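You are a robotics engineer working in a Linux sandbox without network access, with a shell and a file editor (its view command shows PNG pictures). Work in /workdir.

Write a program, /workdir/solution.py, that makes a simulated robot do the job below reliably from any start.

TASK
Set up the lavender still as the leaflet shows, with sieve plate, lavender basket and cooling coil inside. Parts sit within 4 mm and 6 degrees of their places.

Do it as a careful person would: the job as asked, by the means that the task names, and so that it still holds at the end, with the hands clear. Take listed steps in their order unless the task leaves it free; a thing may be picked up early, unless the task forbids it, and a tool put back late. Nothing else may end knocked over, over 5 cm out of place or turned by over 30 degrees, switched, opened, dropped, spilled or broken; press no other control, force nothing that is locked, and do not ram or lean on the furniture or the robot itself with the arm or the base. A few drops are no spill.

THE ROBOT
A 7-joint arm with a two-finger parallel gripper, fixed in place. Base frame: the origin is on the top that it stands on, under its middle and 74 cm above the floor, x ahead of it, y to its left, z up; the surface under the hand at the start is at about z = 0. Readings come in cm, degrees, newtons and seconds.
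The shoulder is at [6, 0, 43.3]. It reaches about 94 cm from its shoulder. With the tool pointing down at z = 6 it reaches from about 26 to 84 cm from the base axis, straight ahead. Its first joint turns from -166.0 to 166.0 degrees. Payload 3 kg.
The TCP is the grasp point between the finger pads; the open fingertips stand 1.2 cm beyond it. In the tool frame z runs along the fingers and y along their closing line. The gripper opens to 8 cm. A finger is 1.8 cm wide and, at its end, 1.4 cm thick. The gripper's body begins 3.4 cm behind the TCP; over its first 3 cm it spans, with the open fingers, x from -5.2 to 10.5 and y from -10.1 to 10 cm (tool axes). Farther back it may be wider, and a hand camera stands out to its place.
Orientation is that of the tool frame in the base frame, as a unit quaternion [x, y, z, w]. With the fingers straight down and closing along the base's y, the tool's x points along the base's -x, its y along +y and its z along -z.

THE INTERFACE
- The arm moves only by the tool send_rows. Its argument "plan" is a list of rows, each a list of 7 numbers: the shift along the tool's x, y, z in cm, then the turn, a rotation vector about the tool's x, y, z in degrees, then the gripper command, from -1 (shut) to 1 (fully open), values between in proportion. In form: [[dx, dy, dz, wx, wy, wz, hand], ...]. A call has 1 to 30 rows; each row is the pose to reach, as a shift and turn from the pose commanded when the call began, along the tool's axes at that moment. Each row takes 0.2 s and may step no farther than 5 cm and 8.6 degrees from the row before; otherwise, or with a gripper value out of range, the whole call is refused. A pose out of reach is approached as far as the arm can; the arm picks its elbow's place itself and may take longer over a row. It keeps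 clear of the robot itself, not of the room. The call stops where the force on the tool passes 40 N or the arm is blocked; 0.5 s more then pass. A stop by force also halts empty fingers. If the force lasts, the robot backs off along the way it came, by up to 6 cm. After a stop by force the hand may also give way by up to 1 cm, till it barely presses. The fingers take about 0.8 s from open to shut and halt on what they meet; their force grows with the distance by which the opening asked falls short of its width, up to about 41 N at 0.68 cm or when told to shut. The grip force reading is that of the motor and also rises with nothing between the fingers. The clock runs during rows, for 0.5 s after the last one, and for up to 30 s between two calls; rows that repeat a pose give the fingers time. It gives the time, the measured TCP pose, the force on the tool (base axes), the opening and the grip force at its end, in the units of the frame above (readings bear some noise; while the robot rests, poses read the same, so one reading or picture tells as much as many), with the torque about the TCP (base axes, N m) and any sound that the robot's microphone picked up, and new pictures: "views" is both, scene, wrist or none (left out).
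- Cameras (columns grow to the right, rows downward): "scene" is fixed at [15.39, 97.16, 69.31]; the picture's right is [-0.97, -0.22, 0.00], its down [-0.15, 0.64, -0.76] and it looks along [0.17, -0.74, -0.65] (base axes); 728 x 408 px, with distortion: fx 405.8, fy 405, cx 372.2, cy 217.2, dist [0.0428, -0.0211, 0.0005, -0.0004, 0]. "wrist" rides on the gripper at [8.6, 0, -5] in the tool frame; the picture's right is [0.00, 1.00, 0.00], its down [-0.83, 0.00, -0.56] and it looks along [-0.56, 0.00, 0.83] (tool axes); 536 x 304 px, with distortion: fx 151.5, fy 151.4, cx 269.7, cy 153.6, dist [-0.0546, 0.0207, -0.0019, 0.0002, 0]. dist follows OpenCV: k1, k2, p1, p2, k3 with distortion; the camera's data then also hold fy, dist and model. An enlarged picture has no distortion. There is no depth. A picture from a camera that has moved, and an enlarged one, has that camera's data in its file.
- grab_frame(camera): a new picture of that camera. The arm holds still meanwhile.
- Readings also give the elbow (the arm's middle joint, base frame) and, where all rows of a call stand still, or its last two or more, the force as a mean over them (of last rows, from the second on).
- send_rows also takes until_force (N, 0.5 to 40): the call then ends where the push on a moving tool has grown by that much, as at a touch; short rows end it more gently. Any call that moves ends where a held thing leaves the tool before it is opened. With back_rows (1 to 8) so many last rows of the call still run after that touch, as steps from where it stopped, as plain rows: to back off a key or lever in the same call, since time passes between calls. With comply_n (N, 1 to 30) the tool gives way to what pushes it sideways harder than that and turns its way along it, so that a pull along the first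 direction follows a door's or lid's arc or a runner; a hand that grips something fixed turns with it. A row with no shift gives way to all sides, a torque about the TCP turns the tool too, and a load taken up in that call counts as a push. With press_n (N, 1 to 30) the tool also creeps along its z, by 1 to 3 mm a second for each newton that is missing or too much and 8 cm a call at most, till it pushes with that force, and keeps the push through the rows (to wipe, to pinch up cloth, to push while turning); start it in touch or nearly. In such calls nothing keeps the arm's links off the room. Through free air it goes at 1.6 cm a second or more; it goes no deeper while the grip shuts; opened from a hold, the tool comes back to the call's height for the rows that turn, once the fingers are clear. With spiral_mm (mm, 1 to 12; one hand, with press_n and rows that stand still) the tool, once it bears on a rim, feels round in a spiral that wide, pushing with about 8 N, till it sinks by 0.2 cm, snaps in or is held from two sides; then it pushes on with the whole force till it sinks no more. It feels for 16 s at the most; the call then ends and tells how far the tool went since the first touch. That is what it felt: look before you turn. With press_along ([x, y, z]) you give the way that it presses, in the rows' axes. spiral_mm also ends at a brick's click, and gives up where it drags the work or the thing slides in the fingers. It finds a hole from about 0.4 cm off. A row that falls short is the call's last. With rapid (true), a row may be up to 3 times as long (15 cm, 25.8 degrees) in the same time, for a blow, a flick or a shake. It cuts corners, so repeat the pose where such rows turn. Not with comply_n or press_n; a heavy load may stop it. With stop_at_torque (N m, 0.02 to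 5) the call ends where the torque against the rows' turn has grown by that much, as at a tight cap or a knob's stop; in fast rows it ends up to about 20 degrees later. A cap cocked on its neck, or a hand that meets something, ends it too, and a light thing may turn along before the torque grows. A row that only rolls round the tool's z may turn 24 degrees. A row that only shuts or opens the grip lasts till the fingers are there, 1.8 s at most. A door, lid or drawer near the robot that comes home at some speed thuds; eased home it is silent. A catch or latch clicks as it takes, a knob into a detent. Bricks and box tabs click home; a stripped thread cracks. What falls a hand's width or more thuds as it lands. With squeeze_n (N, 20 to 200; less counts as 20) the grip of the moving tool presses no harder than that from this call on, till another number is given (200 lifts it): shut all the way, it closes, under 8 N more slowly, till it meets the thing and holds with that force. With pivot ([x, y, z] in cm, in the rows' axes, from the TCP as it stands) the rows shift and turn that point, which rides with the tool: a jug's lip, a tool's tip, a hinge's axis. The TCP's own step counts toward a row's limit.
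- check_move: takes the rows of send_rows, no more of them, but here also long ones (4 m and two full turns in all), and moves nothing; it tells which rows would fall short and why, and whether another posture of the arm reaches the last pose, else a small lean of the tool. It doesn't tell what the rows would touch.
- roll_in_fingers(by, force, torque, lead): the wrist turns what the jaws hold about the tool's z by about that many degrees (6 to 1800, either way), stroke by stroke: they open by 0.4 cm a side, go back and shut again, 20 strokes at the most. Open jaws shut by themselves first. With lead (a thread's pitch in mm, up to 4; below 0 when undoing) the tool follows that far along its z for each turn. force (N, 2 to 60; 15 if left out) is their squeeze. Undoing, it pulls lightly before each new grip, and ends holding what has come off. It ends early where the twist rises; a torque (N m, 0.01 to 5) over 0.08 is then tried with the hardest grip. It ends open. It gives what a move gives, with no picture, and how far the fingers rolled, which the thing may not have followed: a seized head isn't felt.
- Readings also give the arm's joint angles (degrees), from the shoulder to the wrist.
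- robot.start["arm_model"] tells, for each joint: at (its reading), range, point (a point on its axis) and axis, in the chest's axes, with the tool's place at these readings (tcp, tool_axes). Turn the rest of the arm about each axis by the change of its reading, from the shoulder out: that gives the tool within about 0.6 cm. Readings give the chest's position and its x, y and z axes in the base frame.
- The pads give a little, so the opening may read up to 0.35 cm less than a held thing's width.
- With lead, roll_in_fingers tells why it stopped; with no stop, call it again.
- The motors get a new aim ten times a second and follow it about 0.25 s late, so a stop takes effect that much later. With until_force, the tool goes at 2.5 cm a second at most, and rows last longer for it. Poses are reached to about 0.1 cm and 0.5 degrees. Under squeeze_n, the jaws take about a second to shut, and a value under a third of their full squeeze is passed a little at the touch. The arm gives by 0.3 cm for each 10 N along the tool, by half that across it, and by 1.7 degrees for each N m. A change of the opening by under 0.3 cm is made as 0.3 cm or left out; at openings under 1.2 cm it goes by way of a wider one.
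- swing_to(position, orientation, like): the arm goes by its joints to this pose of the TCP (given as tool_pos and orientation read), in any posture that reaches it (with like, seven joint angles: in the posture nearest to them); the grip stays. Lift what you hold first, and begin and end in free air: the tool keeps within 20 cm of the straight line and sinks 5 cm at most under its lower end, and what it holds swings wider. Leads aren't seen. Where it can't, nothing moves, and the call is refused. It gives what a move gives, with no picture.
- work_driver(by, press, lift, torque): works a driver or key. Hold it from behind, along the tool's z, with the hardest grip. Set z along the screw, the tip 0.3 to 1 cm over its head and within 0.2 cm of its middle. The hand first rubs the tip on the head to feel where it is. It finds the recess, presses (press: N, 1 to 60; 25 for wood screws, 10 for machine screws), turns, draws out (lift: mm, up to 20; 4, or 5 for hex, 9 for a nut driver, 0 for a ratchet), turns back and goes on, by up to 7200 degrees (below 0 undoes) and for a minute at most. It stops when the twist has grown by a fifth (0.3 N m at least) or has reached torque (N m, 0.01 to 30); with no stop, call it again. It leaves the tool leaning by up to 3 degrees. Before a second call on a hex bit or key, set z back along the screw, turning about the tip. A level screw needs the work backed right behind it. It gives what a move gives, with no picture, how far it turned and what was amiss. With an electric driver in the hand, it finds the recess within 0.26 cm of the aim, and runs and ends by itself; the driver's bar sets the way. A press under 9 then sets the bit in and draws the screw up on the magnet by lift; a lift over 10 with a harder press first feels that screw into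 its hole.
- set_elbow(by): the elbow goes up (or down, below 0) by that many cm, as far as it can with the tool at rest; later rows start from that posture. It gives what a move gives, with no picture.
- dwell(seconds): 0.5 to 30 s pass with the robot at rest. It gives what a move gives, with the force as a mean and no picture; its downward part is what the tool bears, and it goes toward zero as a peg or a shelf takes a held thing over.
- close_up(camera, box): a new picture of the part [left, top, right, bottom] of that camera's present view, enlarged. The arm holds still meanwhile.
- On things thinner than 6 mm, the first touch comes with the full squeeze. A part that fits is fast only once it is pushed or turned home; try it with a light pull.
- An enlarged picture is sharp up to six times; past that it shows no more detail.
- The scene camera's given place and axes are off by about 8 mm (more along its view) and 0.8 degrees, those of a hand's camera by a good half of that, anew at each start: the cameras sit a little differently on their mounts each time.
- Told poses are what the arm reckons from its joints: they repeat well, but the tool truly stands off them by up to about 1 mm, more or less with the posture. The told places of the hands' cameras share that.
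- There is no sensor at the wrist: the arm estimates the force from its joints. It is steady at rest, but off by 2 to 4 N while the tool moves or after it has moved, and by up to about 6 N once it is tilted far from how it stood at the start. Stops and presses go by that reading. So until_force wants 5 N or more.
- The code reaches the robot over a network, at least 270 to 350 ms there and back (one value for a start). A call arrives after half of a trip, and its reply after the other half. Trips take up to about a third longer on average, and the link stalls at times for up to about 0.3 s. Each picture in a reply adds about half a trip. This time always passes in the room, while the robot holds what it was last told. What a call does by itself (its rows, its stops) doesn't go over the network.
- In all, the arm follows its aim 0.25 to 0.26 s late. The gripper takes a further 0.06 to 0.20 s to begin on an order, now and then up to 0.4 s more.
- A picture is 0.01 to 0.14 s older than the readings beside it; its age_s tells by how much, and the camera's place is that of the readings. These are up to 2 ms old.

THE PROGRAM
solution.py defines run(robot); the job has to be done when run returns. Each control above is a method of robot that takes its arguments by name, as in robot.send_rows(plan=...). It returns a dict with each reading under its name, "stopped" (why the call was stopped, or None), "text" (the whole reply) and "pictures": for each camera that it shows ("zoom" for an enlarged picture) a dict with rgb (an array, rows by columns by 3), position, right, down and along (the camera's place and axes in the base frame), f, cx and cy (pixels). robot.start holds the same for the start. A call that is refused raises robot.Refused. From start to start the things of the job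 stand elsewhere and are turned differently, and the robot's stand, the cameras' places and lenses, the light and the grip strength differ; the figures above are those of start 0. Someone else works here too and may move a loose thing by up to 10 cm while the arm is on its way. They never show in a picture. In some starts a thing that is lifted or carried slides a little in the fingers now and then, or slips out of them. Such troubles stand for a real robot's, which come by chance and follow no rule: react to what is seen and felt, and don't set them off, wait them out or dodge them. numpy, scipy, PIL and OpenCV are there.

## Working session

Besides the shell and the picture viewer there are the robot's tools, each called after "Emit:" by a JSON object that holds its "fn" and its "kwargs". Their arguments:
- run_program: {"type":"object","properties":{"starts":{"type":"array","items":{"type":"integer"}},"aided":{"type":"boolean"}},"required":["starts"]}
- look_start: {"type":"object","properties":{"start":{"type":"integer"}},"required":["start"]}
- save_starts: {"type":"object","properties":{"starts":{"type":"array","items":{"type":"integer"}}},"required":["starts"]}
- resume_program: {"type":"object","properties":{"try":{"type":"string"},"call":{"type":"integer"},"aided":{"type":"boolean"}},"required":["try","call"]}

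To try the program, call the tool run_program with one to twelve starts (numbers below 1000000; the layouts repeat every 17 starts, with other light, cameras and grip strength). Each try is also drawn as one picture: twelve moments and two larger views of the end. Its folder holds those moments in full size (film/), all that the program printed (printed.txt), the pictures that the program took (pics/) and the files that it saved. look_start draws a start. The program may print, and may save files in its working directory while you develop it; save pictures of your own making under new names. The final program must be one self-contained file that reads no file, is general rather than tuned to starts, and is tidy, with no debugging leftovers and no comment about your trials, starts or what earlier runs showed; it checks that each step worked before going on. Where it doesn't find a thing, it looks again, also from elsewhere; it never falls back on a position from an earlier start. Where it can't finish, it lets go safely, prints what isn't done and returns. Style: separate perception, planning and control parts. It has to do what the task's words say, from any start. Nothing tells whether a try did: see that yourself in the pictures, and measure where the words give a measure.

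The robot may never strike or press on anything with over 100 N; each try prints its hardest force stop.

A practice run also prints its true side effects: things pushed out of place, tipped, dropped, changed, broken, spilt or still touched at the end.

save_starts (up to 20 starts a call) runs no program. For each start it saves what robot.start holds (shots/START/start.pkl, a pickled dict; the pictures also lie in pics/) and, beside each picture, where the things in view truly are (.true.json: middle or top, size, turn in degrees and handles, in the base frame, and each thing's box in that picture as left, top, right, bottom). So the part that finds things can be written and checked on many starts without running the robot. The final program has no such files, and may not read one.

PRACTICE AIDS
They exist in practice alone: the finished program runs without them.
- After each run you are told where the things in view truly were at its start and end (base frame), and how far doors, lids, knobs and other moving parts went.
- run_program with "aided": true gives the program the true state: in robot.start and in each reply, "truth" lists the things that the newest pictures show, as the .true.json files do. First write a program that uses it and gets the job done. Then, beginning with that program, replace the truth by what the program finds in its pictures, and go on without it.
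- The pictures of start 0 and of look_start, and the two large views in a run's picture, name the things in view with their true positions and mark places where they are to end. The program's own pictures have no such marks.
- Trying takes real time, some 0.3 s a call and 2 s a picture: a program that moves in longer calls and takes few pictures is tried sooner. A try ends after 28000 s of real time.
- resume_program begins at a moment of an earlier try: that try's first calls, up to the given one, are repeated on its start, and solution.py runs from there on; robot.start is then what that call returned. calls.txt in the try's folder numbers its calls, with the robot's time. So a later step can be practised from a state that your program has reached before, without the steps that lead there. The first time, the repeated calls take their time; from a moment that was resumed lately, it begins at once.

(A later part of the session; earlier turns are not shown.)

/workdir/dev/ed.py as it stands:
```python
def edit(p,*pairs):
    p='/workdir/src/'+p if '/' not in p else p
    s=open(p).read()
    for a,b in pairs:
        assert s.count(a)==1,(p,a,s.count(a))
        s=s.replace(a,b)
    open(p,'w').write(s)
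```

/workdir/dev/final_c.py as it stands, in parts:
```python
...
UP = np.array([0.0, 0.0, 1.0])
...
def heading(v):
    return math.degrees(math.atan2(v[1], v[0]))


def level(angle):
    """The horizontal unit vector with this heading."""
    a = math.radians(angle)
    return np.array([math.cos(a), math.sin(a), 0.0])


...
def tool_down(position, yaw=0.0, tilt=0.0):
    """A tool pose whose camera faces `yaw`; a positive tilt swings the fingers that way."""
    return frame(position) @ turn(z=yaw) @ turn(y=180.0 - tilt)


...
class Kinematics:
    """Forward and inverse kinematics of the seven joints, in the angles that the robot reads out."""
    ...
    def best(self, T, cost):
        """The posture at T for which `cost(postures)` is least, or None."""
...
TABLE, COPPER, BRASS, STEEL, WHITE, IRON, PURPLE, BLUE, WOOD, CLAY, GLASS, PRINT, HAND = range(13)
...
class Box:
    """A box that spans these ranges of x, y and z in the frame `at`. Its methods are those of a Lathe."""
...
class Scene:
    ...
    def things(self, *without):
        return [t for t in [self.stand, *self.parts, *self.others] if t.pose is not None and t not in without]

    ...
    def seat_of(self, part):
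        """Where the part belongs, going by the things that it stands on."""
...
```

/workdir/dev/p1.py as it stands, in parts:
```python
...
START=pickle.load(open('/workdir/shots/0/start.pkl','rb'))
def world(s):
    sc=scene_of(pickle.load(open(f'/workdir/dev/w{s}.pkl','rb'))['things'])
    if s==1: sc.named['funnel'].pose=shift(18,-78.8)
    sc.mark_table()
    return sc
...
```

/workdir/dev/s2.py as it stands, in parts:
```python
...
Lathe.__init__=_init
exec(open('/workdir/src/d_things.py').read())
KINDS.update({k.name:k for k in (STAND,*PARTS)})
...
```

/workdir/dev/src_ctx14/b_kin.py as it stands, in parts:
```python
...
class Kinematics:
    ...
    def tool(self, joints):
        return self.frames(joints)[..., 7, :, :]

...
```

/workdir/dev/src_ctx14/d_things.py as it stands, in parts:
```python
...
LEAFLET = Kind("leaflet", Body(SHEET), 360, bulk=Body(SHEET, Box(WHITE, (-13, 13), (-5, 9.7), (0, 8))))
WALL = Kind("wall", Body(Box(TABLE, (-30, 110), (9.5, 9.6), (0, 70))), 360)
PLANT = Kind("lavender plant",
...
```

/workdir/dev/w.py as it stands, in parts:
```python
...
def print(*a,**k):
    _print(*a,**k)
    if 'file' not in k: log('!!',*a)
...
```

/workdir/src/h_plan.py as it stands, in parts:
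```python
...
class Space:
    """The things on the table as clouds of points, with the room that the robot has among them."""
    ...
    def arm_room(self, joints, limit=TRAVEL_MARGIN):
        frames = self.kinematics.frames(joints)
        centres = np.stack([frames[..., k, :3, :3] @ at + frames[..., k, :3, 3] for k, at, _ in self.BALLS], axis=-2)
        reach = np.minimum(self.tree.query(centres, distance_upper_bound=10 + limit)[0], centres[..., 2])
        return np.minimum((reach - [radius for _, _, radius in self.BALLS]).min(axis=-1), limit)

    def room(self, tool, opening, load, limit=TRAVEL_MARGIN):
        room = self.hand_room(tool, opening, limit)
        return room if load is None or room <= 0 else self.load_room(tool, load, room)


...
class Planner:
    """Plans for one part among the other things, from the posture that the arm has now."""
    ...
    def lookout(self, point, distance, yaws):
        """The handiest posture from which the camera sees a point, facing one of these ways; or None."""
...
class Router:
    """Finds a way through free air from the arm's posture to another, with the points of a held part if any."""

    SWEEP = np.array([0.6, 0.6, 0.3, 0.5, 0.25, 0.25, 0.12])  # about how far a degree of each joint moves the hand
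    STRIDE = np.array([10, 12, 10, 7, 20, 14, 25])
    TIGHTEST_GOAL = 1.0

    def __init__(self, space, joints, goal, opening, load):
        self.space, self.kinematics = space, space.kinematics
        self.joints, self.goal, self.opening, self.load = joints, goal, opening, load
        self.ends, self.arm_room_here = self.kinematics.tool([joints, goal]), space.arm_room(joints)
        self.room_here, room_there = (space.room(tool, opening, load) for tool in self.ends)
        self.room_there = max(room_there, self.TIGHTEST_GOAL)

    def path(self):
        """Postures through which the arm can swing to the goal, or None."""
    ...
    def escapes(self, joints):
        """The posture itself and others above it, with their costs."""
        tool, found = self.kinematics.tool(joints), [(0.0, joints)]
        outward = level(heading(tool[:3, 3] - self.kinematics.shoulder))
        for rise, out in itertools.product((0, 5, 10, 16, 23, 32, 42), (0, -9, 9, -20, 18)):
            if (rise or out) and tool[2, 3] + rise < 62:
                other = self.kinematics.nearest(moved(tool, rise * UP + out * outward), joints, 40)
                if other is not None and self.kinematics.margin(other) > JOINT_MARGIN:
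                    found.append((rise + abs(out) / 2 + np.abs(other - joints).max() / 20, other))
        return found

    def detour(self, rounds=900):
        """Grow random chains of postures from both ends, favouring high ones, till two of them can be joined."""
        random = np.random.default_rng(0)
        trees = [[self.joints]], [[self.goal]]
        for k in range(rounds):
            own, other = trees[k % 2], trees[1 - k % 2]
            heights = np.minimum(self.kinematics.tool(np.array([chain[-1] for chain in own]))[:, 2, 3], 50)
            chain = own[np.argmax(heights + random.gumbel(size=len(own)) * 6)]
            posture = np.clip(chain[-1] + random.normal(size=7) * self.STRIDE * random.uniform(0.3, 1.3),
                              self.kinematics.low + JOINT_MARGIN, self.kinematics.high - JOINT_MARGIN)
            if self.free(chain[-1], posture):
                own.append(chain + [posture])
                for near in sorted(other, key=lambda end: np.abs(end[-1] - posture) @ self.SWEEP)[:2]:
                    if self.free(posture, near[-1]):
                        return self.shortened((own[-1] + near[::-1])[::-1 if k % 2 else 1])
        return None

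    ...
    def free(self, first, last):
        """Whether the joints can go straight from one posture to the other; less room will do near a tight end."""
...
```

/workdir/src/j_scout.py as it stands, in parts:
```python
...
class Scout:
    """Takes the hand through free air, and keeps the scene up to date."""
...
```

```bash
cd /workdir/dev && python3 - <<'E'
from ed import edit
edit('d_things.py',('Box(TABLE, (-30, 110), (9.5, 9.6), (0, 70))','Box(TABLE, (-50, 120), (9.5, 9.6), (0, 120))'))
edit('h_plan.py',
 ('    TIGHTEST_GOAL = 1.0\n','    TIGHTEST_GOAL, CEILING = 1.0, 62.0\n'),
 ('tool[2, 3] + rise < 62:','tool[2, 3] + rise < self.CEILING:'),
 ('            if self.free(chain[-1], posture):\n','            if self.kinematics.tool(posture)[2, 3] < self.CEILING and self.free(chain[-1], posture):\n'))
E
cd .. && ./build.sh && cat dev/p1.py | head -60; sed -n 1,107p src/b_kin.py
```

```text
2641 solution.py
from vv import *
START=pickle.load(open('/workdir/shots/0/start.pkl','rb'))
def world(s):
    sc=scene_of(pickle.load(open(f'/workdir/dev/w{s}.pkl','rb'))['things'])
    if s==1: sc.named['funnel'].pose=shift(18,-78.8)
    sc.mark_table()
    return sc
def tilt_of(T): return angle_between(T[:3,2],-UP)
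if __name__=='__main__':
  K=Kinematics(START); D={}
  for s in map(int,sys.argv[1:]):
    sc=world(s); q=np.array(START['joint angles'],float); out=[]; T0=time.time()
    for part in sc.parts:
      for attempt in range(4):
        t0=time.time(); k=part.kind; g=sc.seat_of(part); depth=sc.depth_of(part); P=Planner(K,sc.things(part),sc.table,q); tag=''
        plan=P.transfer(k,part.pose,depth,[Goal(g,k.depth)])
        if plan is None or not attempt and P.regrasp_pays(k,plan,[Goal(g,k.depth)]):
            other=P.transfer(k,part.pose,depth,P.parking(k,[h for h in sc.holes_for(k) if gap(h,part.pose)[0]>2],part.middle))
            if other: tag='PARK '; plan=other
        t1=time.time()
        if plan is None:
            push=P.nudge(k,part.pose); out.append(k.name+' NOPLAN %.0f+%.0fs %s'%(t1-t0,time.time()-t1,push and (push.tool[:3,3],push.way,tilt_of(push.tool))))
            if push: part.pose=push.outcome; continue
            part.pose=g; break
        D.setdefault(k.name,[]).append('%.1f/%.0f'%(plan.grasp.tool[2,3],angle_between(plan.grasp.tool[:3,2],-UP)))
        a=Router(Space(K,sc.things()),q,plan.pick.opening,None).path(plan.pick.joints)
        low=K.nearest(moved(plan.pick.pose@plan.grasp.tool,plan.pick.route.loaded),plan.pick.joints)
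        b=Router(Space(K,sc.things(part)),low,plan.grasp.width,load_of(k,plan.grasp)).path(plan.place.joints)
        q=K.nearest(moved(plan.place.pose@plan.grasp.tool,plan.place.route.empty),plan.place.joints); part.pose=plan.place.pose
        if tag or not a or not b or plan.pick.cost+plan.place.cost>9 or time.time()-t0>12: out.append('%s%s c%.0f(%.0f %.0f) t%.0f,%.0f p%s%s %.0f+%.0fs'%(tag,k.name.split()[-1][:6],plan.cost,plan.pick.cost,plan.place.cost,tilt_of(plan.pick.pose@plan.grasp.tool),tilt_of(plan.place.pose@plan.grasp.tool),len(a) if a else 'NONE',len(b) if b else 'NONE',t1-t0,time.time()-t1))
        if not tag: break
    print(s,'%.0fs'%(time.time()-T0),' | '.join(out),flush=True)
  if 0:
    for n,v in D.items(): print(n,' '.join(v))
# ======================================================================
# The arm's kinematics
# ======================================================================

class Kinematics:
    """Forward and inverse kinematics of the seven joints, in the angles that the robot reads out."""

    UPPER_ARM, ELBOW_OFFSET, FOREARM, WRIST_OFFSET, WRIST_TO_TCP = 31.6, 8.25, 38.4, 8.8, 20.7

    def __init__(self, start):
        model = start["arm_model"]
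        self.shoulder = np.array(model["point"][0]) + np.array(start["chest position"])
        self.low, self.high = np.array(model["range"], float).T

    def frames(self, joints):
        """The frames after each joint and the tool's frame: [..., 8, 4, 4]."""
        joints = np.radians(np.asarray(joints, float))
        offsets = ((0, 0, 0), (0, 0, 0), (0, 0, self.UPPER_ARM), (self.ELBOW_OFFSET, 0, 0),
                   (-self.ELBOW_OFFSET, 0, self.FOREARM), (0, 0, 0), (-self.WRIST_OFFSET, 0, 0))
        T = frame(self.shoulder)
        result = []
        for k, offset in enumerate(offsets):
            link = np.broadcast_to(frame(offset), joints.shape[:-1] + (4, 4)).copy()
            i, j = (2, 0) if k % 2 else (0, 1)  # the joints turn about z and y by turns
            link[..., i, i] = link[..., j, j] = np.cos(joints[..., k])
            link[..., j, i] = np.sin(joints[..., k])
            link[..., i, j] = -link[..., j, i]
            T = T @ link
            result.append(T)
        result.append(T @ shift(z=self.WRIST_TO_TCP))
        return np.stack(result, axis=-3)

    def tool(self, joints):
        return self.frames(joints)[..., 7, :, :]

    def solutions(self, poses, last):
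        """Four solutions for each tool pose and angle of the last joint, [poses, 4 * angles, 7]; NaN where none is."""
        x, y, z, tcp = np.repeat(np.asarray(poses)[:, :3], len(last), axis=0).transpose(2, 0, 1)
        q7 = np.radians(np.tile(last, len(poses)))
        x6 = np.cos(q7)[:, None] * x - np.sin(q7)[:, None] * y
        y6 = np.cross(z, x6)
        wrist = tcp - self.WRIST_TO_TCP * z + self.WRIST_OFFSET * x6 - self.shoulder
        span = np.linalg.norm(wrist, axis=1)
        a, upper, fore = self.ELBOW_OFFSET, self.UPPER_ARM, self.FOREARM
        l1, l2 = math.hypot(a, upper), math.hypot(a, fore)
        with np.errstate(invalid="ignore"):
            q4 = np.arccos((span ** 2 - l1 ** 2 - l2 ** 2) / (2 * l1 * l2)) + math.atan2(a, upper) + math.atan2(a, fore)
            along = fore + upper * np.cos(q4) + a * np.sin(q4)
            across = -a - upper * np.sin(q4) + a * np.cos(q4)
            wz, wx = np.sum(wrist * z, axis=1), np.sum(wrist * x6, axis=1)
            spread = np.arccos(along / np.hypot(wz, wx))
        found = []
        for side in (1, -1):
            q6 = np.arctan2(-wx, wz) + side * spread
            z5 = np.cos(q6)[:, None] * z - np.sin(q6)[:, None] * x6
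            x4 = (wrist - along[:, None] * z5) / across[:, None]
            y4 = np.cross(z5, x4)
            q5 = np.arctan2(-np.sum(y6 * x4, axis=1), np.sum(y6 * y4, axis=1))
            z3 = np.cos(q4)[:, None] * z5 - np.sin(q4)[:, None] * x4
            for lean in (1, -1):
                q1 = np.arctan2(lean * z3[:, 1], lean * z3[:, 0])
                q2 = lean * np.arccos(np.clip(z3[:, 2], -1, 1))
                y2 = np.stack([-np.sin(q1), np.cos(q1), 0 * q1], axis=1)
                q3 = np.arctan2(-np.sum(y4 * np.cross(y2, z3), axis=1), np.sum(y4 * y2, axis=1))
                found.append(np.stack([q1, q2, q3, q4, q5, q6, q7], axis=1).reshape(len(poses), -1, 7))
        q = np.degrees(np.concatenate(found, axis=1))
        q[..., 5] = wrap(q[..., 5] - 73) + 73
        return q

    def postures(self, T, last=None):
        """The postures that reach the tool pose T, at these angles of the last joint or all along its range."""
        q = self.solutions([T], np.arange(self.low[6], self.high[6], 2.0) if last is None else last)[0]
        return q[self.margin(q) >= 0]

    def least_costs(self, poses, cost):
        """For each pose, roughly the least `cost(postures)`; infinite where it is out of reach."""
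        q = self.solutions(poses, np.arange(self.low[6], self.high[6], 4.0))
        with np.errstate(invalid="ignore"):
            untwist = q[..., 2] * np.clip(1.3 - np.abs(q[..., 1]) / 12, 0, 1)
            q[..., 0], q[..., 2] = wrap(q[..., 0] + untwist), q[..., 2] - untwist
            return np.where(self.margin(q) >= 0, cost(q), np.inf).min(axis=1)

    def best(self, T, cost):
        """The posture at T for which `cost(postures)` is least, or None."""
        found = self.postures(T)
        if not len(found):
            return None
        seeds = found[np.argsort(cost(found))[:3], 6]
        upright = found[np.argmin(np.abs(found[:, 1])), 6]
        found = self.postures(T, np.add.outer([*seeds, upright], np.linspace(-2, 2, 21)).ravel())
        return found[np.argmin(cost(found))]

    def nearest(self, T, joints, leeway=12):
        """The easiest posture at T that keeps within about `leeway` of these joint angles, or None."""
        return self.best(T, lambda q: self.strain(q) + np.sum(((q - joints) / leeway) ** 2, axis=-1))

    def strain(self, joints):
        """A cost for twisted postures and for joints near their ends."""
        slack = np.minimum(joints - self.low, self.high - joints)
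        tight = np.maximum(1 - slack / (25, 20, 25, 12, 25, 20, 20), 0)
        return 6 * np.sum(tight ** 2, axis=-1) + (joints[..., 2] / 45) ** 2 + (joints[..., 4] / 110) ** 2

    def margin(self, joints):
        """How far the joint nearest to one of its ends is from it."""
        return np.minimum(joints - self.low, self.high - joints).min(axis=-1)
```

```bash
cd /workdir/dev && cat > p7.py <<'E'
"""p7.py layout.. : the search sweeps over the finished still, routed offline"""
from p1 import *
K=Kinematics(START)
for s in map(int,sys.argv[1:]):
    sc=world(s); q=np.array(START['joint angles'],float); out=[]; T0=time.time(); top=0
    for part in sc.parts[:-1]: part.pose=sc.seat_of(part); part.seated=True
    space=Space(K,sc.things())
    for offset in (10,-10):
        bearings=np.arange(-105,96,20)[::-1 if K.tool(q)[1,3]>0 else 1]+offset
        for b,(tilt,h) in zip(bearings,itertools.cycle(Scout.SWEEP)):
            spot=K.shoulder*(1,1,0)+level(b)*45+UP*42
            g=K.best(tool_down(spot,b,tilt),K.strain); t0=time.time()
            p=Router(space,q,g,8,None).path()
            if p is None: out.append('%d:NONE(%.0fs r%.1f a%.1f)'%(b,time.time()-t0,space.room(K.tool(g),8,None),space.arm_room(g))); continue
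            z=K.tool(np.array(p))[:,2,3].max(); top=max(top,z)
            if len(p)>1: out.append('%d:%d z%.0f %.0fs'%(b,len(p),z,time.time()-t0))
            q=g
    print(s,'%.0fs'%(time.time()-T0),'top %.0f'%top,' '.join(out),flush=True)
E
export OMP_NUM_THREADS=1; (python3 p7.py 0 1 2 3 4 5 6 7 8 > /tmp/a.txt 2>&1 &  python3 p7.py 9 10 11 12 13 14 15 16 > /tmp/b.txt 2>&1; wait); cat /tmp/a.txt /tmp/b.txt
```

```text
0 0s top 42 
1 0s top 42 
2 0s top 42 
3 0s top 42 
4 0s top 42 -95:2 z42 0s
5 0s top 42 
6 0s top 42 
7 0s top 42 
8 0s top 42 
9 0s top 42 
10 0s top 42 
11 0s top 42 
12 0s top 42 
13 0s top 42 
14 0s top 42 
15 0s top 42 
16 0s top 42 
```

```bash
cd /workdir && sed -n 257,293p runs/049_start233/log.txt | cut -c1-260; sed -n 655,680p runs/049_start233/calls.txt | cut -c1-330
```

```text
 550 1186s   held [56, 60, 62, 62] shift [0.04 0.16 0.36] [ 1.  -0.9 -0.4] err[0.15 0.08 0.25] tilt 0.2/0 yaw-0.5 toseat [0.03 0.   0.26] 0.3 w1.31 F [-1.7, 0.0, -0.9]
 554 1195s   left stayed/came [54, 34] open 2.48
 555 1196s   sits [34, 57, 57] err[ 0.08 -0.   -0.02] tilt 0.0/0 yaw-0.5 rel [-0.03 -0.07  0.  ]
 555 1196s ===== thermometer
 555 1198s  plan thermometer c2.0(0.6 0.9) grasp [0.  0.  2.2] w 3.33 tilts 0 0 open 5.33 4.53 depth 0.0 1.5 2s
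 561 1204s     refit thermometer s0.56 err[ 0.07  0.04 -0.  ] tilt 0.0/0 yaw-0.5
 561 1204s  plan thermometer c1.8(0.6 0.7) grasp [0.  0.  2.2] w 3.33 tilts 0 0 open 5.33 4.53 depth 0.0 1.5 0s
 566 1210s     refit thermometer s0.78 err[ 0.11 -0.02  0.  ] tilt 0.0/0 yaw-0.5
 569 1213s     refit thermometer s0.75 err[ 0.11 -0.02  0.  ] tilt 0.0/0 yaw0.1
 575 1220s   held [55, 64, 66, 66] shift [-0.1  -0.06  0.07] [-0.  0.  0.] err[0.19 0.   0.12] tilt 0.2/0 yaw0.1 toseat [ 27.44 -10.1  -29.2 ] 141.3 w3.33 F [-1.7, -0.9, -3.2]
 575 1220s  insert thermometer c1.4 [27.65 32.4  31.73] tilt 0 [ 56. -24.  -0. 152.  -0.  52.  67.]
 576 1223s   stop swing_to the held thing left the tool; the commanded pose is now the measured one [-1.9, -1.8, -0.9] [51.97, 27.18, 15.67]
 576 1223s    heard: thud
 577 1224s !! thermometer: it has left the fingers
 577 1224s  FIND thermometer
 588 1240s   EXAMINE thermometer False 3 views best 14 [51.98 27.06  1.4 ] err[-4.82 -4.94 -0.3 ] tilt 0.2/180 yaw-107.3 4s
 598 1262s   GUESSES thermometer 25.0 [('0.29', [67.0, 17.0, 1.0]), ('0.18', [68.0, 23.0, 2.0]), ('0.10', [35.0, -14.0, 2.0])] 9s
 610 1287s   EXAMINE thermometer False 3 views best 16 [67.38 17.34  1.4 ] err[ 10.58 -14.66  -0.3 ] tilt 180.0/180 yaw166.0 8s
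 620 1307s   EXAMINE thermometer False 3 views best 14 [68.16 23.07  1.67] err[11.36 -8.93 -0.03] tilt 90.1/180 yaw-36.5 5s
 624 1313s REFUSED swing_to it found no way there; nothing [ -82.  -17.   71.  160.  -98.  -20. -116.] [-121.  -33.  100.  167. -128.  -28.  -97.]
 625 1313s REFUSED swing_to it found no way there; nothing [ -82.  -17.   71.  160.  -98.  -20. -116.] [-101.  -25.   86.  164. -113.  -24. -106.]
 627 1314s REFUSED swing_to it found no way there; nothing [ -90.  -19.   77.  162. -107.  -21. -110.] [-101.  -25.   86.  164. -113.  -24. -106.]
 636 1327s   EXAMINE thermometer False 2 views best 5 [ 34.55 -13.73   1.9 ] err[-22.25 -45.73   0.2 ] tilt 0.0/180 yaw76.1 3s
 638 1331s   posture off [ 6.7  -0.11 -6.6   0.15 -0.6  -0.14  0.5 ]
 665 1416s   GUESSES thermometer 88.0 [('0.36', [30.0, -81.0, 1.0]), ('0.25', [7.0, -43.0, 2.0]), ('0.10', [35.0, -15.0, 4.0])] 63s
 670 1436s   stop swing_to the force on the tool passed its limit at 74 N (the readings are from after the stop); the commanded pose is now the measured one [-10.2, 3.0, 0.5] [68.54, 18.1, 76.5]
 671 1437s   stop swing_to the force on the tool passed its limit at 50 N (the readings are from after the stop); the commanded pose is now the measured one [-7.2, -1.1, -1.7] [68.64, 17.81, 76.47]
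 672 1438s   stop swing_to the force on the tool passed its limit at 48 N (the readings are from after the stop); the commanded pose is now the measured one [-9.5, 0.3, -3.8] [68.85, 17.45, 76.51]
 672 1438s   EXAMINE thermometer False 0 views best 0 [ 30.15 -80.8    1.12] err[ -26.65 -112.8    -0.58] tilt 45.1/180 yaw-28.8 0s
 683 1455s   EXAMINE thermometer False 3 views best 12 [  6.88 -42.53   1.67] err[-49.92 -74.53  -0.03] tilt 89.7/180 yaw-12.9 5s
 685 1460s   posture off [-9.51 -0.11  9.81  0.05  1.1  -0.05 -0.8 ]
 691 1471s   EXAMINE thermometer False 3 views best 5 [ 34.53 -15.11   3.6 ] err[-22.27 -47.11   1.9 ] tilt 180.0/180 yaw166.0 5s
 720 1562s   GUESSES thermometer 88.0 [('0.24', [17.0, -42.0, 2.0]), ('0.12', [1.0, -42.0, 2.0]), ('0.10', [35.0, -42.0, 2.0])] 63s
 731 1593s   EXAMINE thermometer False 3 views best 12 [ 16.84 -42.17   1.67] err[-39.96 -74.17  -0.03] tilt 92.0/180 yaw-14.0 7s
 739 1611s   EXAMINE thermometer False 3 views best 15 [  1.47 -42.12   1.67] err[-55.33 -74.12  -0.03] tilt 91.2/180 yaw-14.3 8s
 747 1631s   EXAMINE thermometer False 3 views best 18 [ 34.5  -42.19   1.67] err[-22.3  -74.19  -0.03] tilt 90.8/180 yaw-14.5 8s
 748 1635s !! Stopped: the thermometer is not to be seen.
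655 1243.4 s swing_to
656 1243.9 s close_up
657 1246.2 s swing_to
658 1246.6 s close_up
659 1247.2 s close_up
660 1279.0 s swing_to
661 1280.7 s swing_to
662 1283.0 s swing_to
663 1285.2 s swing_to
664 1287.0 s swing_to
665 1288.4 s swing_to
666 1289.9 s swing_to
667 1292.8 s swing_to
668 1294.8 s swing_to
669 1297.5 s swing_to
670 1299.6 s swing_to
671 1301.8 s swing_to
672 1302.3 s close_up
673 1305.0 s swing_to
674 1305.3 s close_up
675 1308.1 s swing_to
676 1310.6 s swing_to
677 1311.0 s close_up
678 1319.0 s swing_to
679 1321.7 s swing_to
680 1322.1 s close_up
```

```bash
cd /workdir/dev && cat > p8.py <<'E'
"""p8.py layout.. : long swings between lookouts over the finished still, routed offline"""
from p1 import *
K=Kinematics(START)
for s in map(int,sys.argv[1:]):
    rng=np.random.default_rng(s)
    sc=world(s); q=np.array(START['joint angles'],float); out=[]; T0=time.time(); n=0
    spots=[p.middle for p in sc.parts]
    for part in sc.parts[:-1]: part.pose=sc.seat_of(part); part.seated=True
    space=Space(K,sc.things())
    for k in range(16):
        m=spots[rng.integers(len(spots))]+np.append(rng.normal(size=2)*8,0)
        P=Planner(K,sc.things(),sc.table,q)
        g=P.lookout(m,23,heading(m)+rng.choice([-120,0,120])+np.arange(-30,31,15))
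        if g is None: continue
        t0=time.time(); p=Router(space,q,g,8,None).path(); n+=1
        if p is None: out.append('NONE(%.0fs)'%(time.time()-t0)); continue
        z=K.tool(np.array(p))[:,2,3].max()
        if z>50 or time.time()-t0>3: out.append('%d z%.0f %.0fs'%(len(p),z,time.time()-t0))
        q=g
    print(s,n,'%.0fs'%(time.time()-T0),' | '.join(out),flush=True)
E
export OMP_NUM_THREADS=1; (python3 p8.py 0 1 2 3 4 5 6 7 8 > /tmp/a.txt 2>&1 &  python3 p8.py 9 10 11 12 13 14 15 16 > /tmp/b.txt 2>&1; wait); cat /tmp/a.txt /tmp/b.txt
```

```text
0 15 1s 
1 15 1s 
2 15 1s 
3 13 1s 
4 16 2s 
5 14 1s 
6 13 1s 
7 14 1s 
8 16 4s NONE(2s)
9 12 1s 
10 14 1s 
11 13 1s 
12 14 1s 
13 15 15s NONE(14s)
14 15 1s 
15 14 1s 
16 16 1s 
```

```bash
cd /workdir/dev && sed -e 's/if p is None: out.append/if p is None: print(q.round(),g.round(),K.tool(q)[:3,3].round(),K.tool(g)[:3,3].round(),space.room(K.tool(q),8,None),space.room(K.tool(g),8,None),space.arm_room(q),space.arm_room(g)); Router.CEILING=200; p2=Router(space,q,g,8,None).path(); Router.CEILING=62; print(p2 and K.tool(np.array(p2))[:,:3,3].round()); out.append/' p8.py > /tmp/p8b.py && cp /tmp/p8b.py p8b.py && OMP_NUM_THREADS=1 python3 p8b.py 8 13; rm p8b.py
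```

```text
[-111.   49.   -1.   84.    1.   48.   25.] [10. 54. -1. 71.  1. 56. 91.] [-21. -67.  17.] [80. 13. 20.] 2.0 2.0 2.0 2.0
[[ -9. -56.  52.]
 [ 48. -14. 103.]
 [ 80.  13.  20.]]
8 16 4s NONE(3s)
[ 32.   7.   1. 161.  -0.  12.  95.] [ 144.   34.   88.  167.  -55.   45. -134.] [37. 20. 17.] [ -2. -25.  18.] 2.0 2.0 2.0 2.0
None
13 15 31s NONE(30s)
```

```bash
cd /workdir/dev && python3 - <<'E'
from ed import edit
edit('h_plan.py',('(0, -9, 9, -20, 18))','(0, -9, 9, -20, 18, -34))'))
E
cd .. && ./build.sh && cd dev && sed -i 's/range(16)/range(60)/' p8.py && export OMP_NUM_THREADS=1; (python3 p8.py 0 1 2 3 4 5 6 7 8 > /tmp/a.txt 2>&1 &  python3 p8.py 9 10 11 12 13 14 15 16 > /tmp/b.txt 2>&1; wait); cat /tmp/a.txt /tmp/b.txt
```

```text
2641 solution.py
0 56 3s 
1 51 3s 
2 53 6s 
3 53 4s 
4 55 8s 2 z51 0s | 2 z50 0s | 3 z50 0s
5 54 5s 
6 52 2s 
7 55 4s 
8 54 5s 
9 51 19s NONE(14s)
10 53 5s 
11 52 4s 
12 51 5s 
13 56 19s NONE(15s)
14 57 3s 
15 56 3s 
16 54 6s 
```

```bash
cd /workdir/dev; export OMP_NUM_THREADS=1; (python3 p6.py 0 1 2 3 4 5 6 7 8 > /tmp/a.txt 2>&1 &  python3 p6.py 9 10 11 12 13 14 15 16 > /tmp/b.txt 2>&1; wait); cat /tmp/a.txt /tmp/b.txt
```

```text
Still running in the background as job /tmp/bash_jobs.1000/6482d7222ee5 (pid 824).
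```

```bash
cat /tmp/a.txt /tmp/b.txt; cd /workdir; awk 'length>120' solution.py | wc -l; python3 -m pyflakes solution.py 2>&1 | head; grep -n "open(\|pickle\|truth" solution.py | head
```

```text
0 105s burner park c5 gap2.0 | coil park c8 gap2.0
1 97s 
2 122s flask park c4 gap2.0 | funnel park c25 gap1.0 | coil park c7 gap1.0
3 94s coil nudge[0.  4.2 0. ] o0 t26 at[ 57.6 -10.3   3.6]
4 50s 
5 85s flask park c4 gap2.0
6 128s flask park c4 gap2.0
7 177s flask park c4 gap2.0
8 128s burner park c4 gap2.0
9 128s burner park c4 gap2.0
10 133s flask park c4 gap2.0
11 95s 
12 83s coil nudge[2.5 9.4 0. ] o8 t13 at[ 46.4 -12.9   4.4] | coil park c8 gap2.0
13 130s flask park c4 gap2.0
14 83s coil park c8 gap2.0
15 63s 
16 102s 
0
python3.13: No module named pyflakes
2136:    def open(self, opening):
2143:        self.open(opening)
2228:                arm.open(FULL_OPENING)
2272:                    self.arm.open(FULL_OPENING)
2430:            self.arm.open(min(self.arm.asked, plan.pick.opening))
2432:            self.arm.open(plan.pick.opening)
2458:        arm.open(push.opening)
2487:            self.arm.open(visit.opening)
2629:                self.arm.open(min(self.arm.opening + 1.2, FULL_OPENING))
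```

```bash
cd /workdir && cp solution.py dev/final_d.py
```

```text
(no output)
```

Emit:
{"fn": "run_program", "kwargs": {"starts": [236,237,238,239,240,241]}}

```text
start 236: the program ran to its end; ended at 840 s after 499 calls; force stops 1, the hardest at 40 N; side effects: none; picture: runs/050_start236/film.png
truly, at the start (base frame, cm): still stand middle [27.9, 11.4, 6.7], turned -90.0 degrees; spirit burner middle [39.0, 40.4, 2.3], turned 75.0 degrees; large ring middle [26.8, 41.3, 0.5], turned -90.0 degrees; boiler middle [50.5, 7.7, 3.9], turned -30.0 degrees; sieve plate middle [13.4, 29.2, 1.2], turned -38.0 degrees; short column middle [33.2, 64.4, 3.8], turned -39.0 degrees; lavender basket middle [41.1, 50.0, 3.6], turned 31.0 degrees; onion dome middle [15.5, 56.4, 3.5], turned 104.0 degrees; blue flask middle [39.2, -38.2, 2.6], turned 61.0 degrees; funnel middle [35.0, -22.0, 2.4], turned -90.0 degrees; small ring middle [23.4, -17.9, 0.5], turned -80.0 degrees; tall cooler middle [19.7, -29.4, 5.0], turned -109.0 degrees; cooling coil middle [50.5, -19.6, 2.3], turned -176.0 degrees; swan neck middle [42.0, -22.0, 5.7], turned -90.0 degrees; thermometer middle [52.4, -4.8, 1.4], turned -146.0 degrees; oil phial middle [64.5, -4.0, 4.0], turned -70.0 degrees
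truly, at the end (base frame, cm): still stand middle [27.9, 11.4, 6.7], turned -90.0 degrees; large ring middle [27.5, 17.8, 8.5], turned 150.0 degrees; boiler middle [27.8, 18.4, 12.0], turned 19.0 degrees; short column middle [27.8, 18.4, 18.6], turned -60.0 degrees; onion dome middle [27.8, 18.5, 24.8], turned 58.0 degrees; blue flask middle [27.8, 2.5, 4.8], turned 171.0 degrees; small ring middle [28.6, 2.5, 12.5], turned -90.0 degrees; tall cooler middle [28.0, 2.5, 17.1], turned -27.0 degrees; cooling coil middle [28.0, 2.5, 17.5], turned -120.0 degrees; swan neck middle [27.9, 10.4, 28.2], turned -90.0 degrees; thermometer middle [27.8, 18.4, 33.1], turned -91.0 degrees
cooling coil: it is not clearly seen in its seat
The still is set up.

start 237: the program ran to its end; ended at 905 s after 504 calls; force stops 0; side effects: none; picture: runs/050_start237/film.png
truly, at the start (base frame, cm): still stand middle [28.6, -15.1, 6.7], turned 52.0 degrees; spirit burner middle [22.8, 8.0, 2.3], turned -116.0 degrees; large ring middle [44.0, 10.6, 0.5], turned -160.0 degrees; boiler middle [57.3, -2.6, 3.9], turned -127.0 degrees; sieve plate middle [25.7, 20.5, 1.2], turned 137.0 degrees; short column middle [70.1, 8.0, 3.8], turned -22.0 degrees; lavender basket middle [43.5, 34.2, 3.6], turned 44.0 degrees; onion dome middle [59.2, 24.1, 3.5], turned 53.0 degrees; blue flask middle [-10.1, -44.5, 2.6], turned 151.0 degrees; funnel middle [-1.0, -52.6, 1.8], turned -119.0 degrees; small ring middle [1.0, -24.2, 0.5], turned -152.0 degrees; tall cooler middle [-6.9, -32.4, 5.0], turned -108.0 degrees; cooling coil middle [15.1, -34.8, 7.0], turned -135.0 degrees; swan neck middle [15.2, -44.7, 5.7], turned -135.0 degrees; thermometer middle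 [27.3, -41.6, 1.4], turned 163.0 degrees; oil phial middle [52.7, -41.4, 4.0], turned -129.0 degrees
truly, at the end (base frame, cm): still stand middle [28.6, -15.1, 6.7], turned 52.0 degrees; large ring middle [23.7, -20.2, 8.5], turned 52.0 degrees; boiler middle [24.3, -20.6, 12.0], turned -116.0 degrees; short column middle [24.3, -20.6, 18.6], turned -80.0 degrees; onion dome middle [24.3, -20.6, 24.8], turned -16.0 degrees; blue flask middle [34.2, -8.0, 4.8], turned 133.0 degrees; funnel middle [34.1, -8.0, 7.8], turned -8.0 degrees; small ring middle [34.8, -7.8, 12.5], turned -69.0 degrees; tall cooler middle [34.2, -8.1, 17.1], turned -36.0 degrees; cooling coil middle [34.2, -8.1, 17.5], turned -87.0 degrees; swan neck middle [29.2, -14.4, 28.2], turned 51.0 degrees; thermometer middle [24.2, -20.7, 33.1], turned 52.0 degrees
The still is set up.

start 238: the program ran to its end; ended at 1015 s after 567 calls; force stops 0; side effects: none; picture: runs/050_start238/film.png
truly, at the start (base frame, cm): still stand middle [27.9, 8.0, 6.7], turned -90.0 degrees; spirit burner middle [-1.6, 23.7, 2.3], turned -3.0 degrees; large ring middle [20.7, 41.6, 0.5], turned -174.0 degrees; boiler middle [42.7, 33.8, 3.9], turned -86.0 degrees; sieve plate middle [5.4, 42.4, 1.2], turned -5.0 degrees; short column middle [44.2, 43.8, 3.8], turned -85.0 degrees; lavender basket middle [35.8, 50.3, 3.6], turned 66.0 degrees; onion dome middle [14.1, 60.2, 3.5], turned 1.0 degrees; blue flask middle [33.5, -42.3, 2.6], turned 170.0 degrees; funnel middle [42.6, 2.4, 1.8], turned -73.0 degrees; small ring middle [22.7, -19.1, 0.5], turned -57.0 degrees; tall cooler middle [19.5, -31.3, 5.0], turned -117.0 degrees; cooling coil middle [51.7, -10.7,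 2.3], turned 77.0 degrees; swan neck middle [42.0, -22.0, 5.7], turned -90.0 degrees; thermometer middle [47.5, -24.9, 1.4], turned -130.0 degrees; leaflet middle [59.8, 43.6, 13.3], turned -91.0 degrees
truly, at the end (base frame, cm): still stand middle [27.9, 8.0, 6.7], turned -90.0 degrees; spirit burner middle [27.9, 15.0, 4.5], turned -73.0 degrees; large ring middle [28.6, 15.0, 8.5], turned -90.0 degrees; boiler middle [27.9, 15.1, 12.0], turned -166.0 degrees; short column middle [27.9, 15.1, 18.6], turned -85.0 degrees; onion dome middle [27.8, 15.1, 24.8], turned -49.0 degrees; blue flask middle [27.9, -1.1, 4.8], turned -69.0 degrees; funnel middle [27.9, -1.1, 7.8], turned -82.0 degrees; small ring middle [28.7, -1.0, 12.5], turned -90.0 degrees; tall cooler middle [28.0, -1.1, 17.1], turned -77.0 degrees; cooling coil middle [28.0, -1.1, 17.5], turned -141.0 degrees; swan neck middle [27.9, 7.0, 28.2], turned -89.0 degrees; thermometer middle [27.8, 15.0, 33.1], turned -90.0 degrees
cooling coil: it had to be put down tilted, and may have settled otherwise
cooling coil: it is not clearly seen in its seat
The still is set up.

start 239: the program ran to its end; ended at 1004 s after 573 calls; force stops 0; side effects: none; picture: runs/050_start239/film.png
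truly, at the start (base frame, cm): still stand middle [25.3, -31.0, 6.7], turned -94.0 degrees; spirit burner middle [21.1, -6.5, 2.3], turned -1.0 degrees; large ring middle [36.3, -4.6, 0.5], turned 176.0 degrees; boiler middle [47.1, -27.7, 3.9], turned 164.0 degrees; sieve plate middle [2.2, -20.5, 1.2], turned -177.0 degrees; short column middle [35.1, 13.6, 3.8], turned 19.0 degrees; lavender basket middle [21.6, 11.8, 3.6], turned -129.0 degrees; onion dome middle [45.0, 7.0, 3.5], turned -177.0 degrees; blue flask middle [6.8, -49.4, 2.6], turned -113.0 degrees; funnel middle [18.0, -78.8, 1.8], turned -74.0 degrees; small ring middle [27.9, -60.7, 0.5], turned -90.0 degrees; tall cooler middle [17.2, -67.5, 5.0], turned -126.0 degrees; cooling coil middle [54.2, -44.0, 2.3], turned 168.0 degrees; swan neck middle [46.3, -63.9, 5.7], turned -76.0 degrees; thermometer middle [42.0, -45.8, 1.4], turned -128.0 degrees
truly, at the end (base frame, cm): still stand middle [25.3, -31.0, 6.7], turned -94.0 degrees; large ring middle [25.4, -24.5, 8.5], turned 146.0 degrees; boiler middle [25.8, -24.0, 12.0], turned 120.0 degrees; short column middle [25.8, -24.0, 18.6], turned -55.0 degrees; onion dome middle [25.8, -24.0, 24.8], turned 119.0 degrees; blue flask middle [24.7, -39.9, 4.8], turned 35.0 degrees; small ring middle [24.4, -40.5, 12.5], turned 146.0 degrees; tall cooler middle [24.8, -39.9, 17.1], turned -110.0 degrees; cooling coil middle [24.8, -39.9, 17.5], turned 169.0 degrees; swan neck middle [25.3, -32.1, 28.2], turned -94.0 degrees; thermometer middle [25.8, -24.0, 33.1], turned -94.0 degrees
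funnel: it is not where it was
cooling coil: it is not clearly seen in its seat
The still is set up.

start 240: the program ran to its end; ended at 1091 s after 628 calls; force stops 0; side effects: none; picture: runs/050_start240/film.png
truly, at the start (base frame, cm): still stand middle [26.4, 23.7, 6.7], turned -92.0 degrees; spirit burner middle [2.9, 28.0, 2.3], turned 158.0 degrees; large ring middle [30.7, 52.9, 0.5], turned 106.0 degrees; boiler middle [50.2, 20.5, 3.9], turned -116.0 degrees; sieve plate middle [17.7, 63.4, 1.2], turned -79.0 degrees; short column middle [35.5, 65.7, 3.8], turned -37.0 degrees; lavender basket middle [43.2, 40.6, 3.6], turned 58.0 degrees; onion dome middle [6.0, 63.5, 3.5], turned -104.0 degrees; funnel middle [29.8, -18.1, 1.4], turned 114.0 degrees; small ring middle [19.9, -2.7, 0.5], turned -90.0 degrees; tall cooler middle [33.0, -28.8, 5.0], turned 170.0 degrees; cooling coil middle [44.7, 5.8, 2.3], turned -47.0 degrees; swan neck middle [42.0, -12.0, 5.7], turned -90.0 degrees; leaflet middle [61.1, 56.0, 13.3], turned -93.0 degrees; oil phial middle [66.5, 18.0, 4.0], turned -84.0 degrees
truly, at the end (base frame, cm): still stand middle [26.4, 23.7, 6.7], turned -92.0 degrees; spirit burner middle [26.5, 30.8, 4.5], turned 66.0 degrees; large ring middle [26.3, 30.2, 8.5], turned 148.0 degrees; boiler middle [26.7, 30.8, 12.0], turned -127.0 degrees; short column middle [26.7, 30.9, 18.6], turned -50.0 degrees; onion dome middle [26.7, 30.9, 24.8], turned -146.0 degrees; blue flask middle [26.0, 14.8, 4.8], turned -4.0 degrees; funnel middle [26.0, 14.9, 7.8], turned 73.0 degrees; small ring middle [26.7, 14.7, 12.5], turned -92.0 degrees; tall cooler middle [26.1, 14.8, 17.1], turned -102.0 degrees;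 cooling coil middle [26.1, 14.9, 17.5], turned -93.0 degrees; swan neck middle [26.4, 22.9, 28.2], turned -92.0 degrees; thermometer middle [26.8, 31.0, 33.1], turned -93.0 degrees
funnel: it had to be put down tilted, and may have settled otherwise
cooling coil: it had to be put down tilted, and may have settled otherwise
cooling coil: it is not clearly seen in its seat
The still is set up.

start 241: the program ran to its end; ended at 909 s after 537 calls; force stops 0; side effects: none; picture: runs/050_start241/film.png
truly, at the start (base frame, cm): still stand middle [28.3, 15.7, 6.7], turned -74.0 degrees; spirit burner middle [6.7, 29.9, 2.3], turned -72.0 degrees; large ring middle [21.3, 48.8, 0.5], turned 120.0 degrees; boiler middle [39.0, 42.6, 3.9], turned -109.0 degrees; sieve plate middle [37.6, 55.5, 1.2], turned -162.0 degrees; short column middle [19.5, 61.9, 3.8], turned 73.0 degrees; lavender basket middle [34.3, 67.7, 3.6], turned 2.0 degrees; onion dome middle [0.6, 46.2, 3.5], turned -17.0 degrees; funnel middle [49.2, 7.9, 1.8], turned -97.0 degrees; small ring middle [27.6, -12.5, 0.5], turned -99.0 degrees; cooling coil middle [52.1, -8.4, 2.4], turned 119.0 degrees; swan neck middle [46.4, -16.3, 5.7], turned -77.0 degrees; thermometer middle [55.0, 3.6, 1.4], turned -10.0 degrees; leaflet middle [60.9, 46.4, 13.3], turned -87.0 degrees
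truly, at the end (base frame, cm): still stand middle [28.3, 15.7, 6.7], turned -74.0 degrees; spirit burner middle [26.4, 22.4, 4.5], turned -126.0 degrees; large ring middle [26.2, 21.7, 8.5], turned 166.0 degrees; boiler middle [26.4, 22.3, 12.0], turned 87.0 degrees; short column middle [26.5, 22.3, 18.6], turned 29.0 degrees; onion dome middle [26.4, 22.3, 24.8], turned -69.0 degrees; blue flask middle [30.9, 7.0, 4.8], turned -133.0 degrees; funnel middle [30.9, 7.1, 7.8], turned 9.0 degrees; small ring middle [31.5, 7.2, 12.5], turned -74.0 degrees; tall cooler middle [30.8, 6.9, 17.1], turned -109.0 degrees; cooling coil middle [30.8, 6.9, 17.5], turned -58.0 degrees; swan neck middle [28.6, 14.7, 28.2], turned -74.0 degrees; thermometer middle [26.5, 22.4, 33.1], turned -74.0 degrees
sieve plate: it has moved in the fingers, or its seat has
cooling coil: it had to be pushed to where the hand has room
cooling coil: it is not clearly seen in its seat
The still is set up.
```

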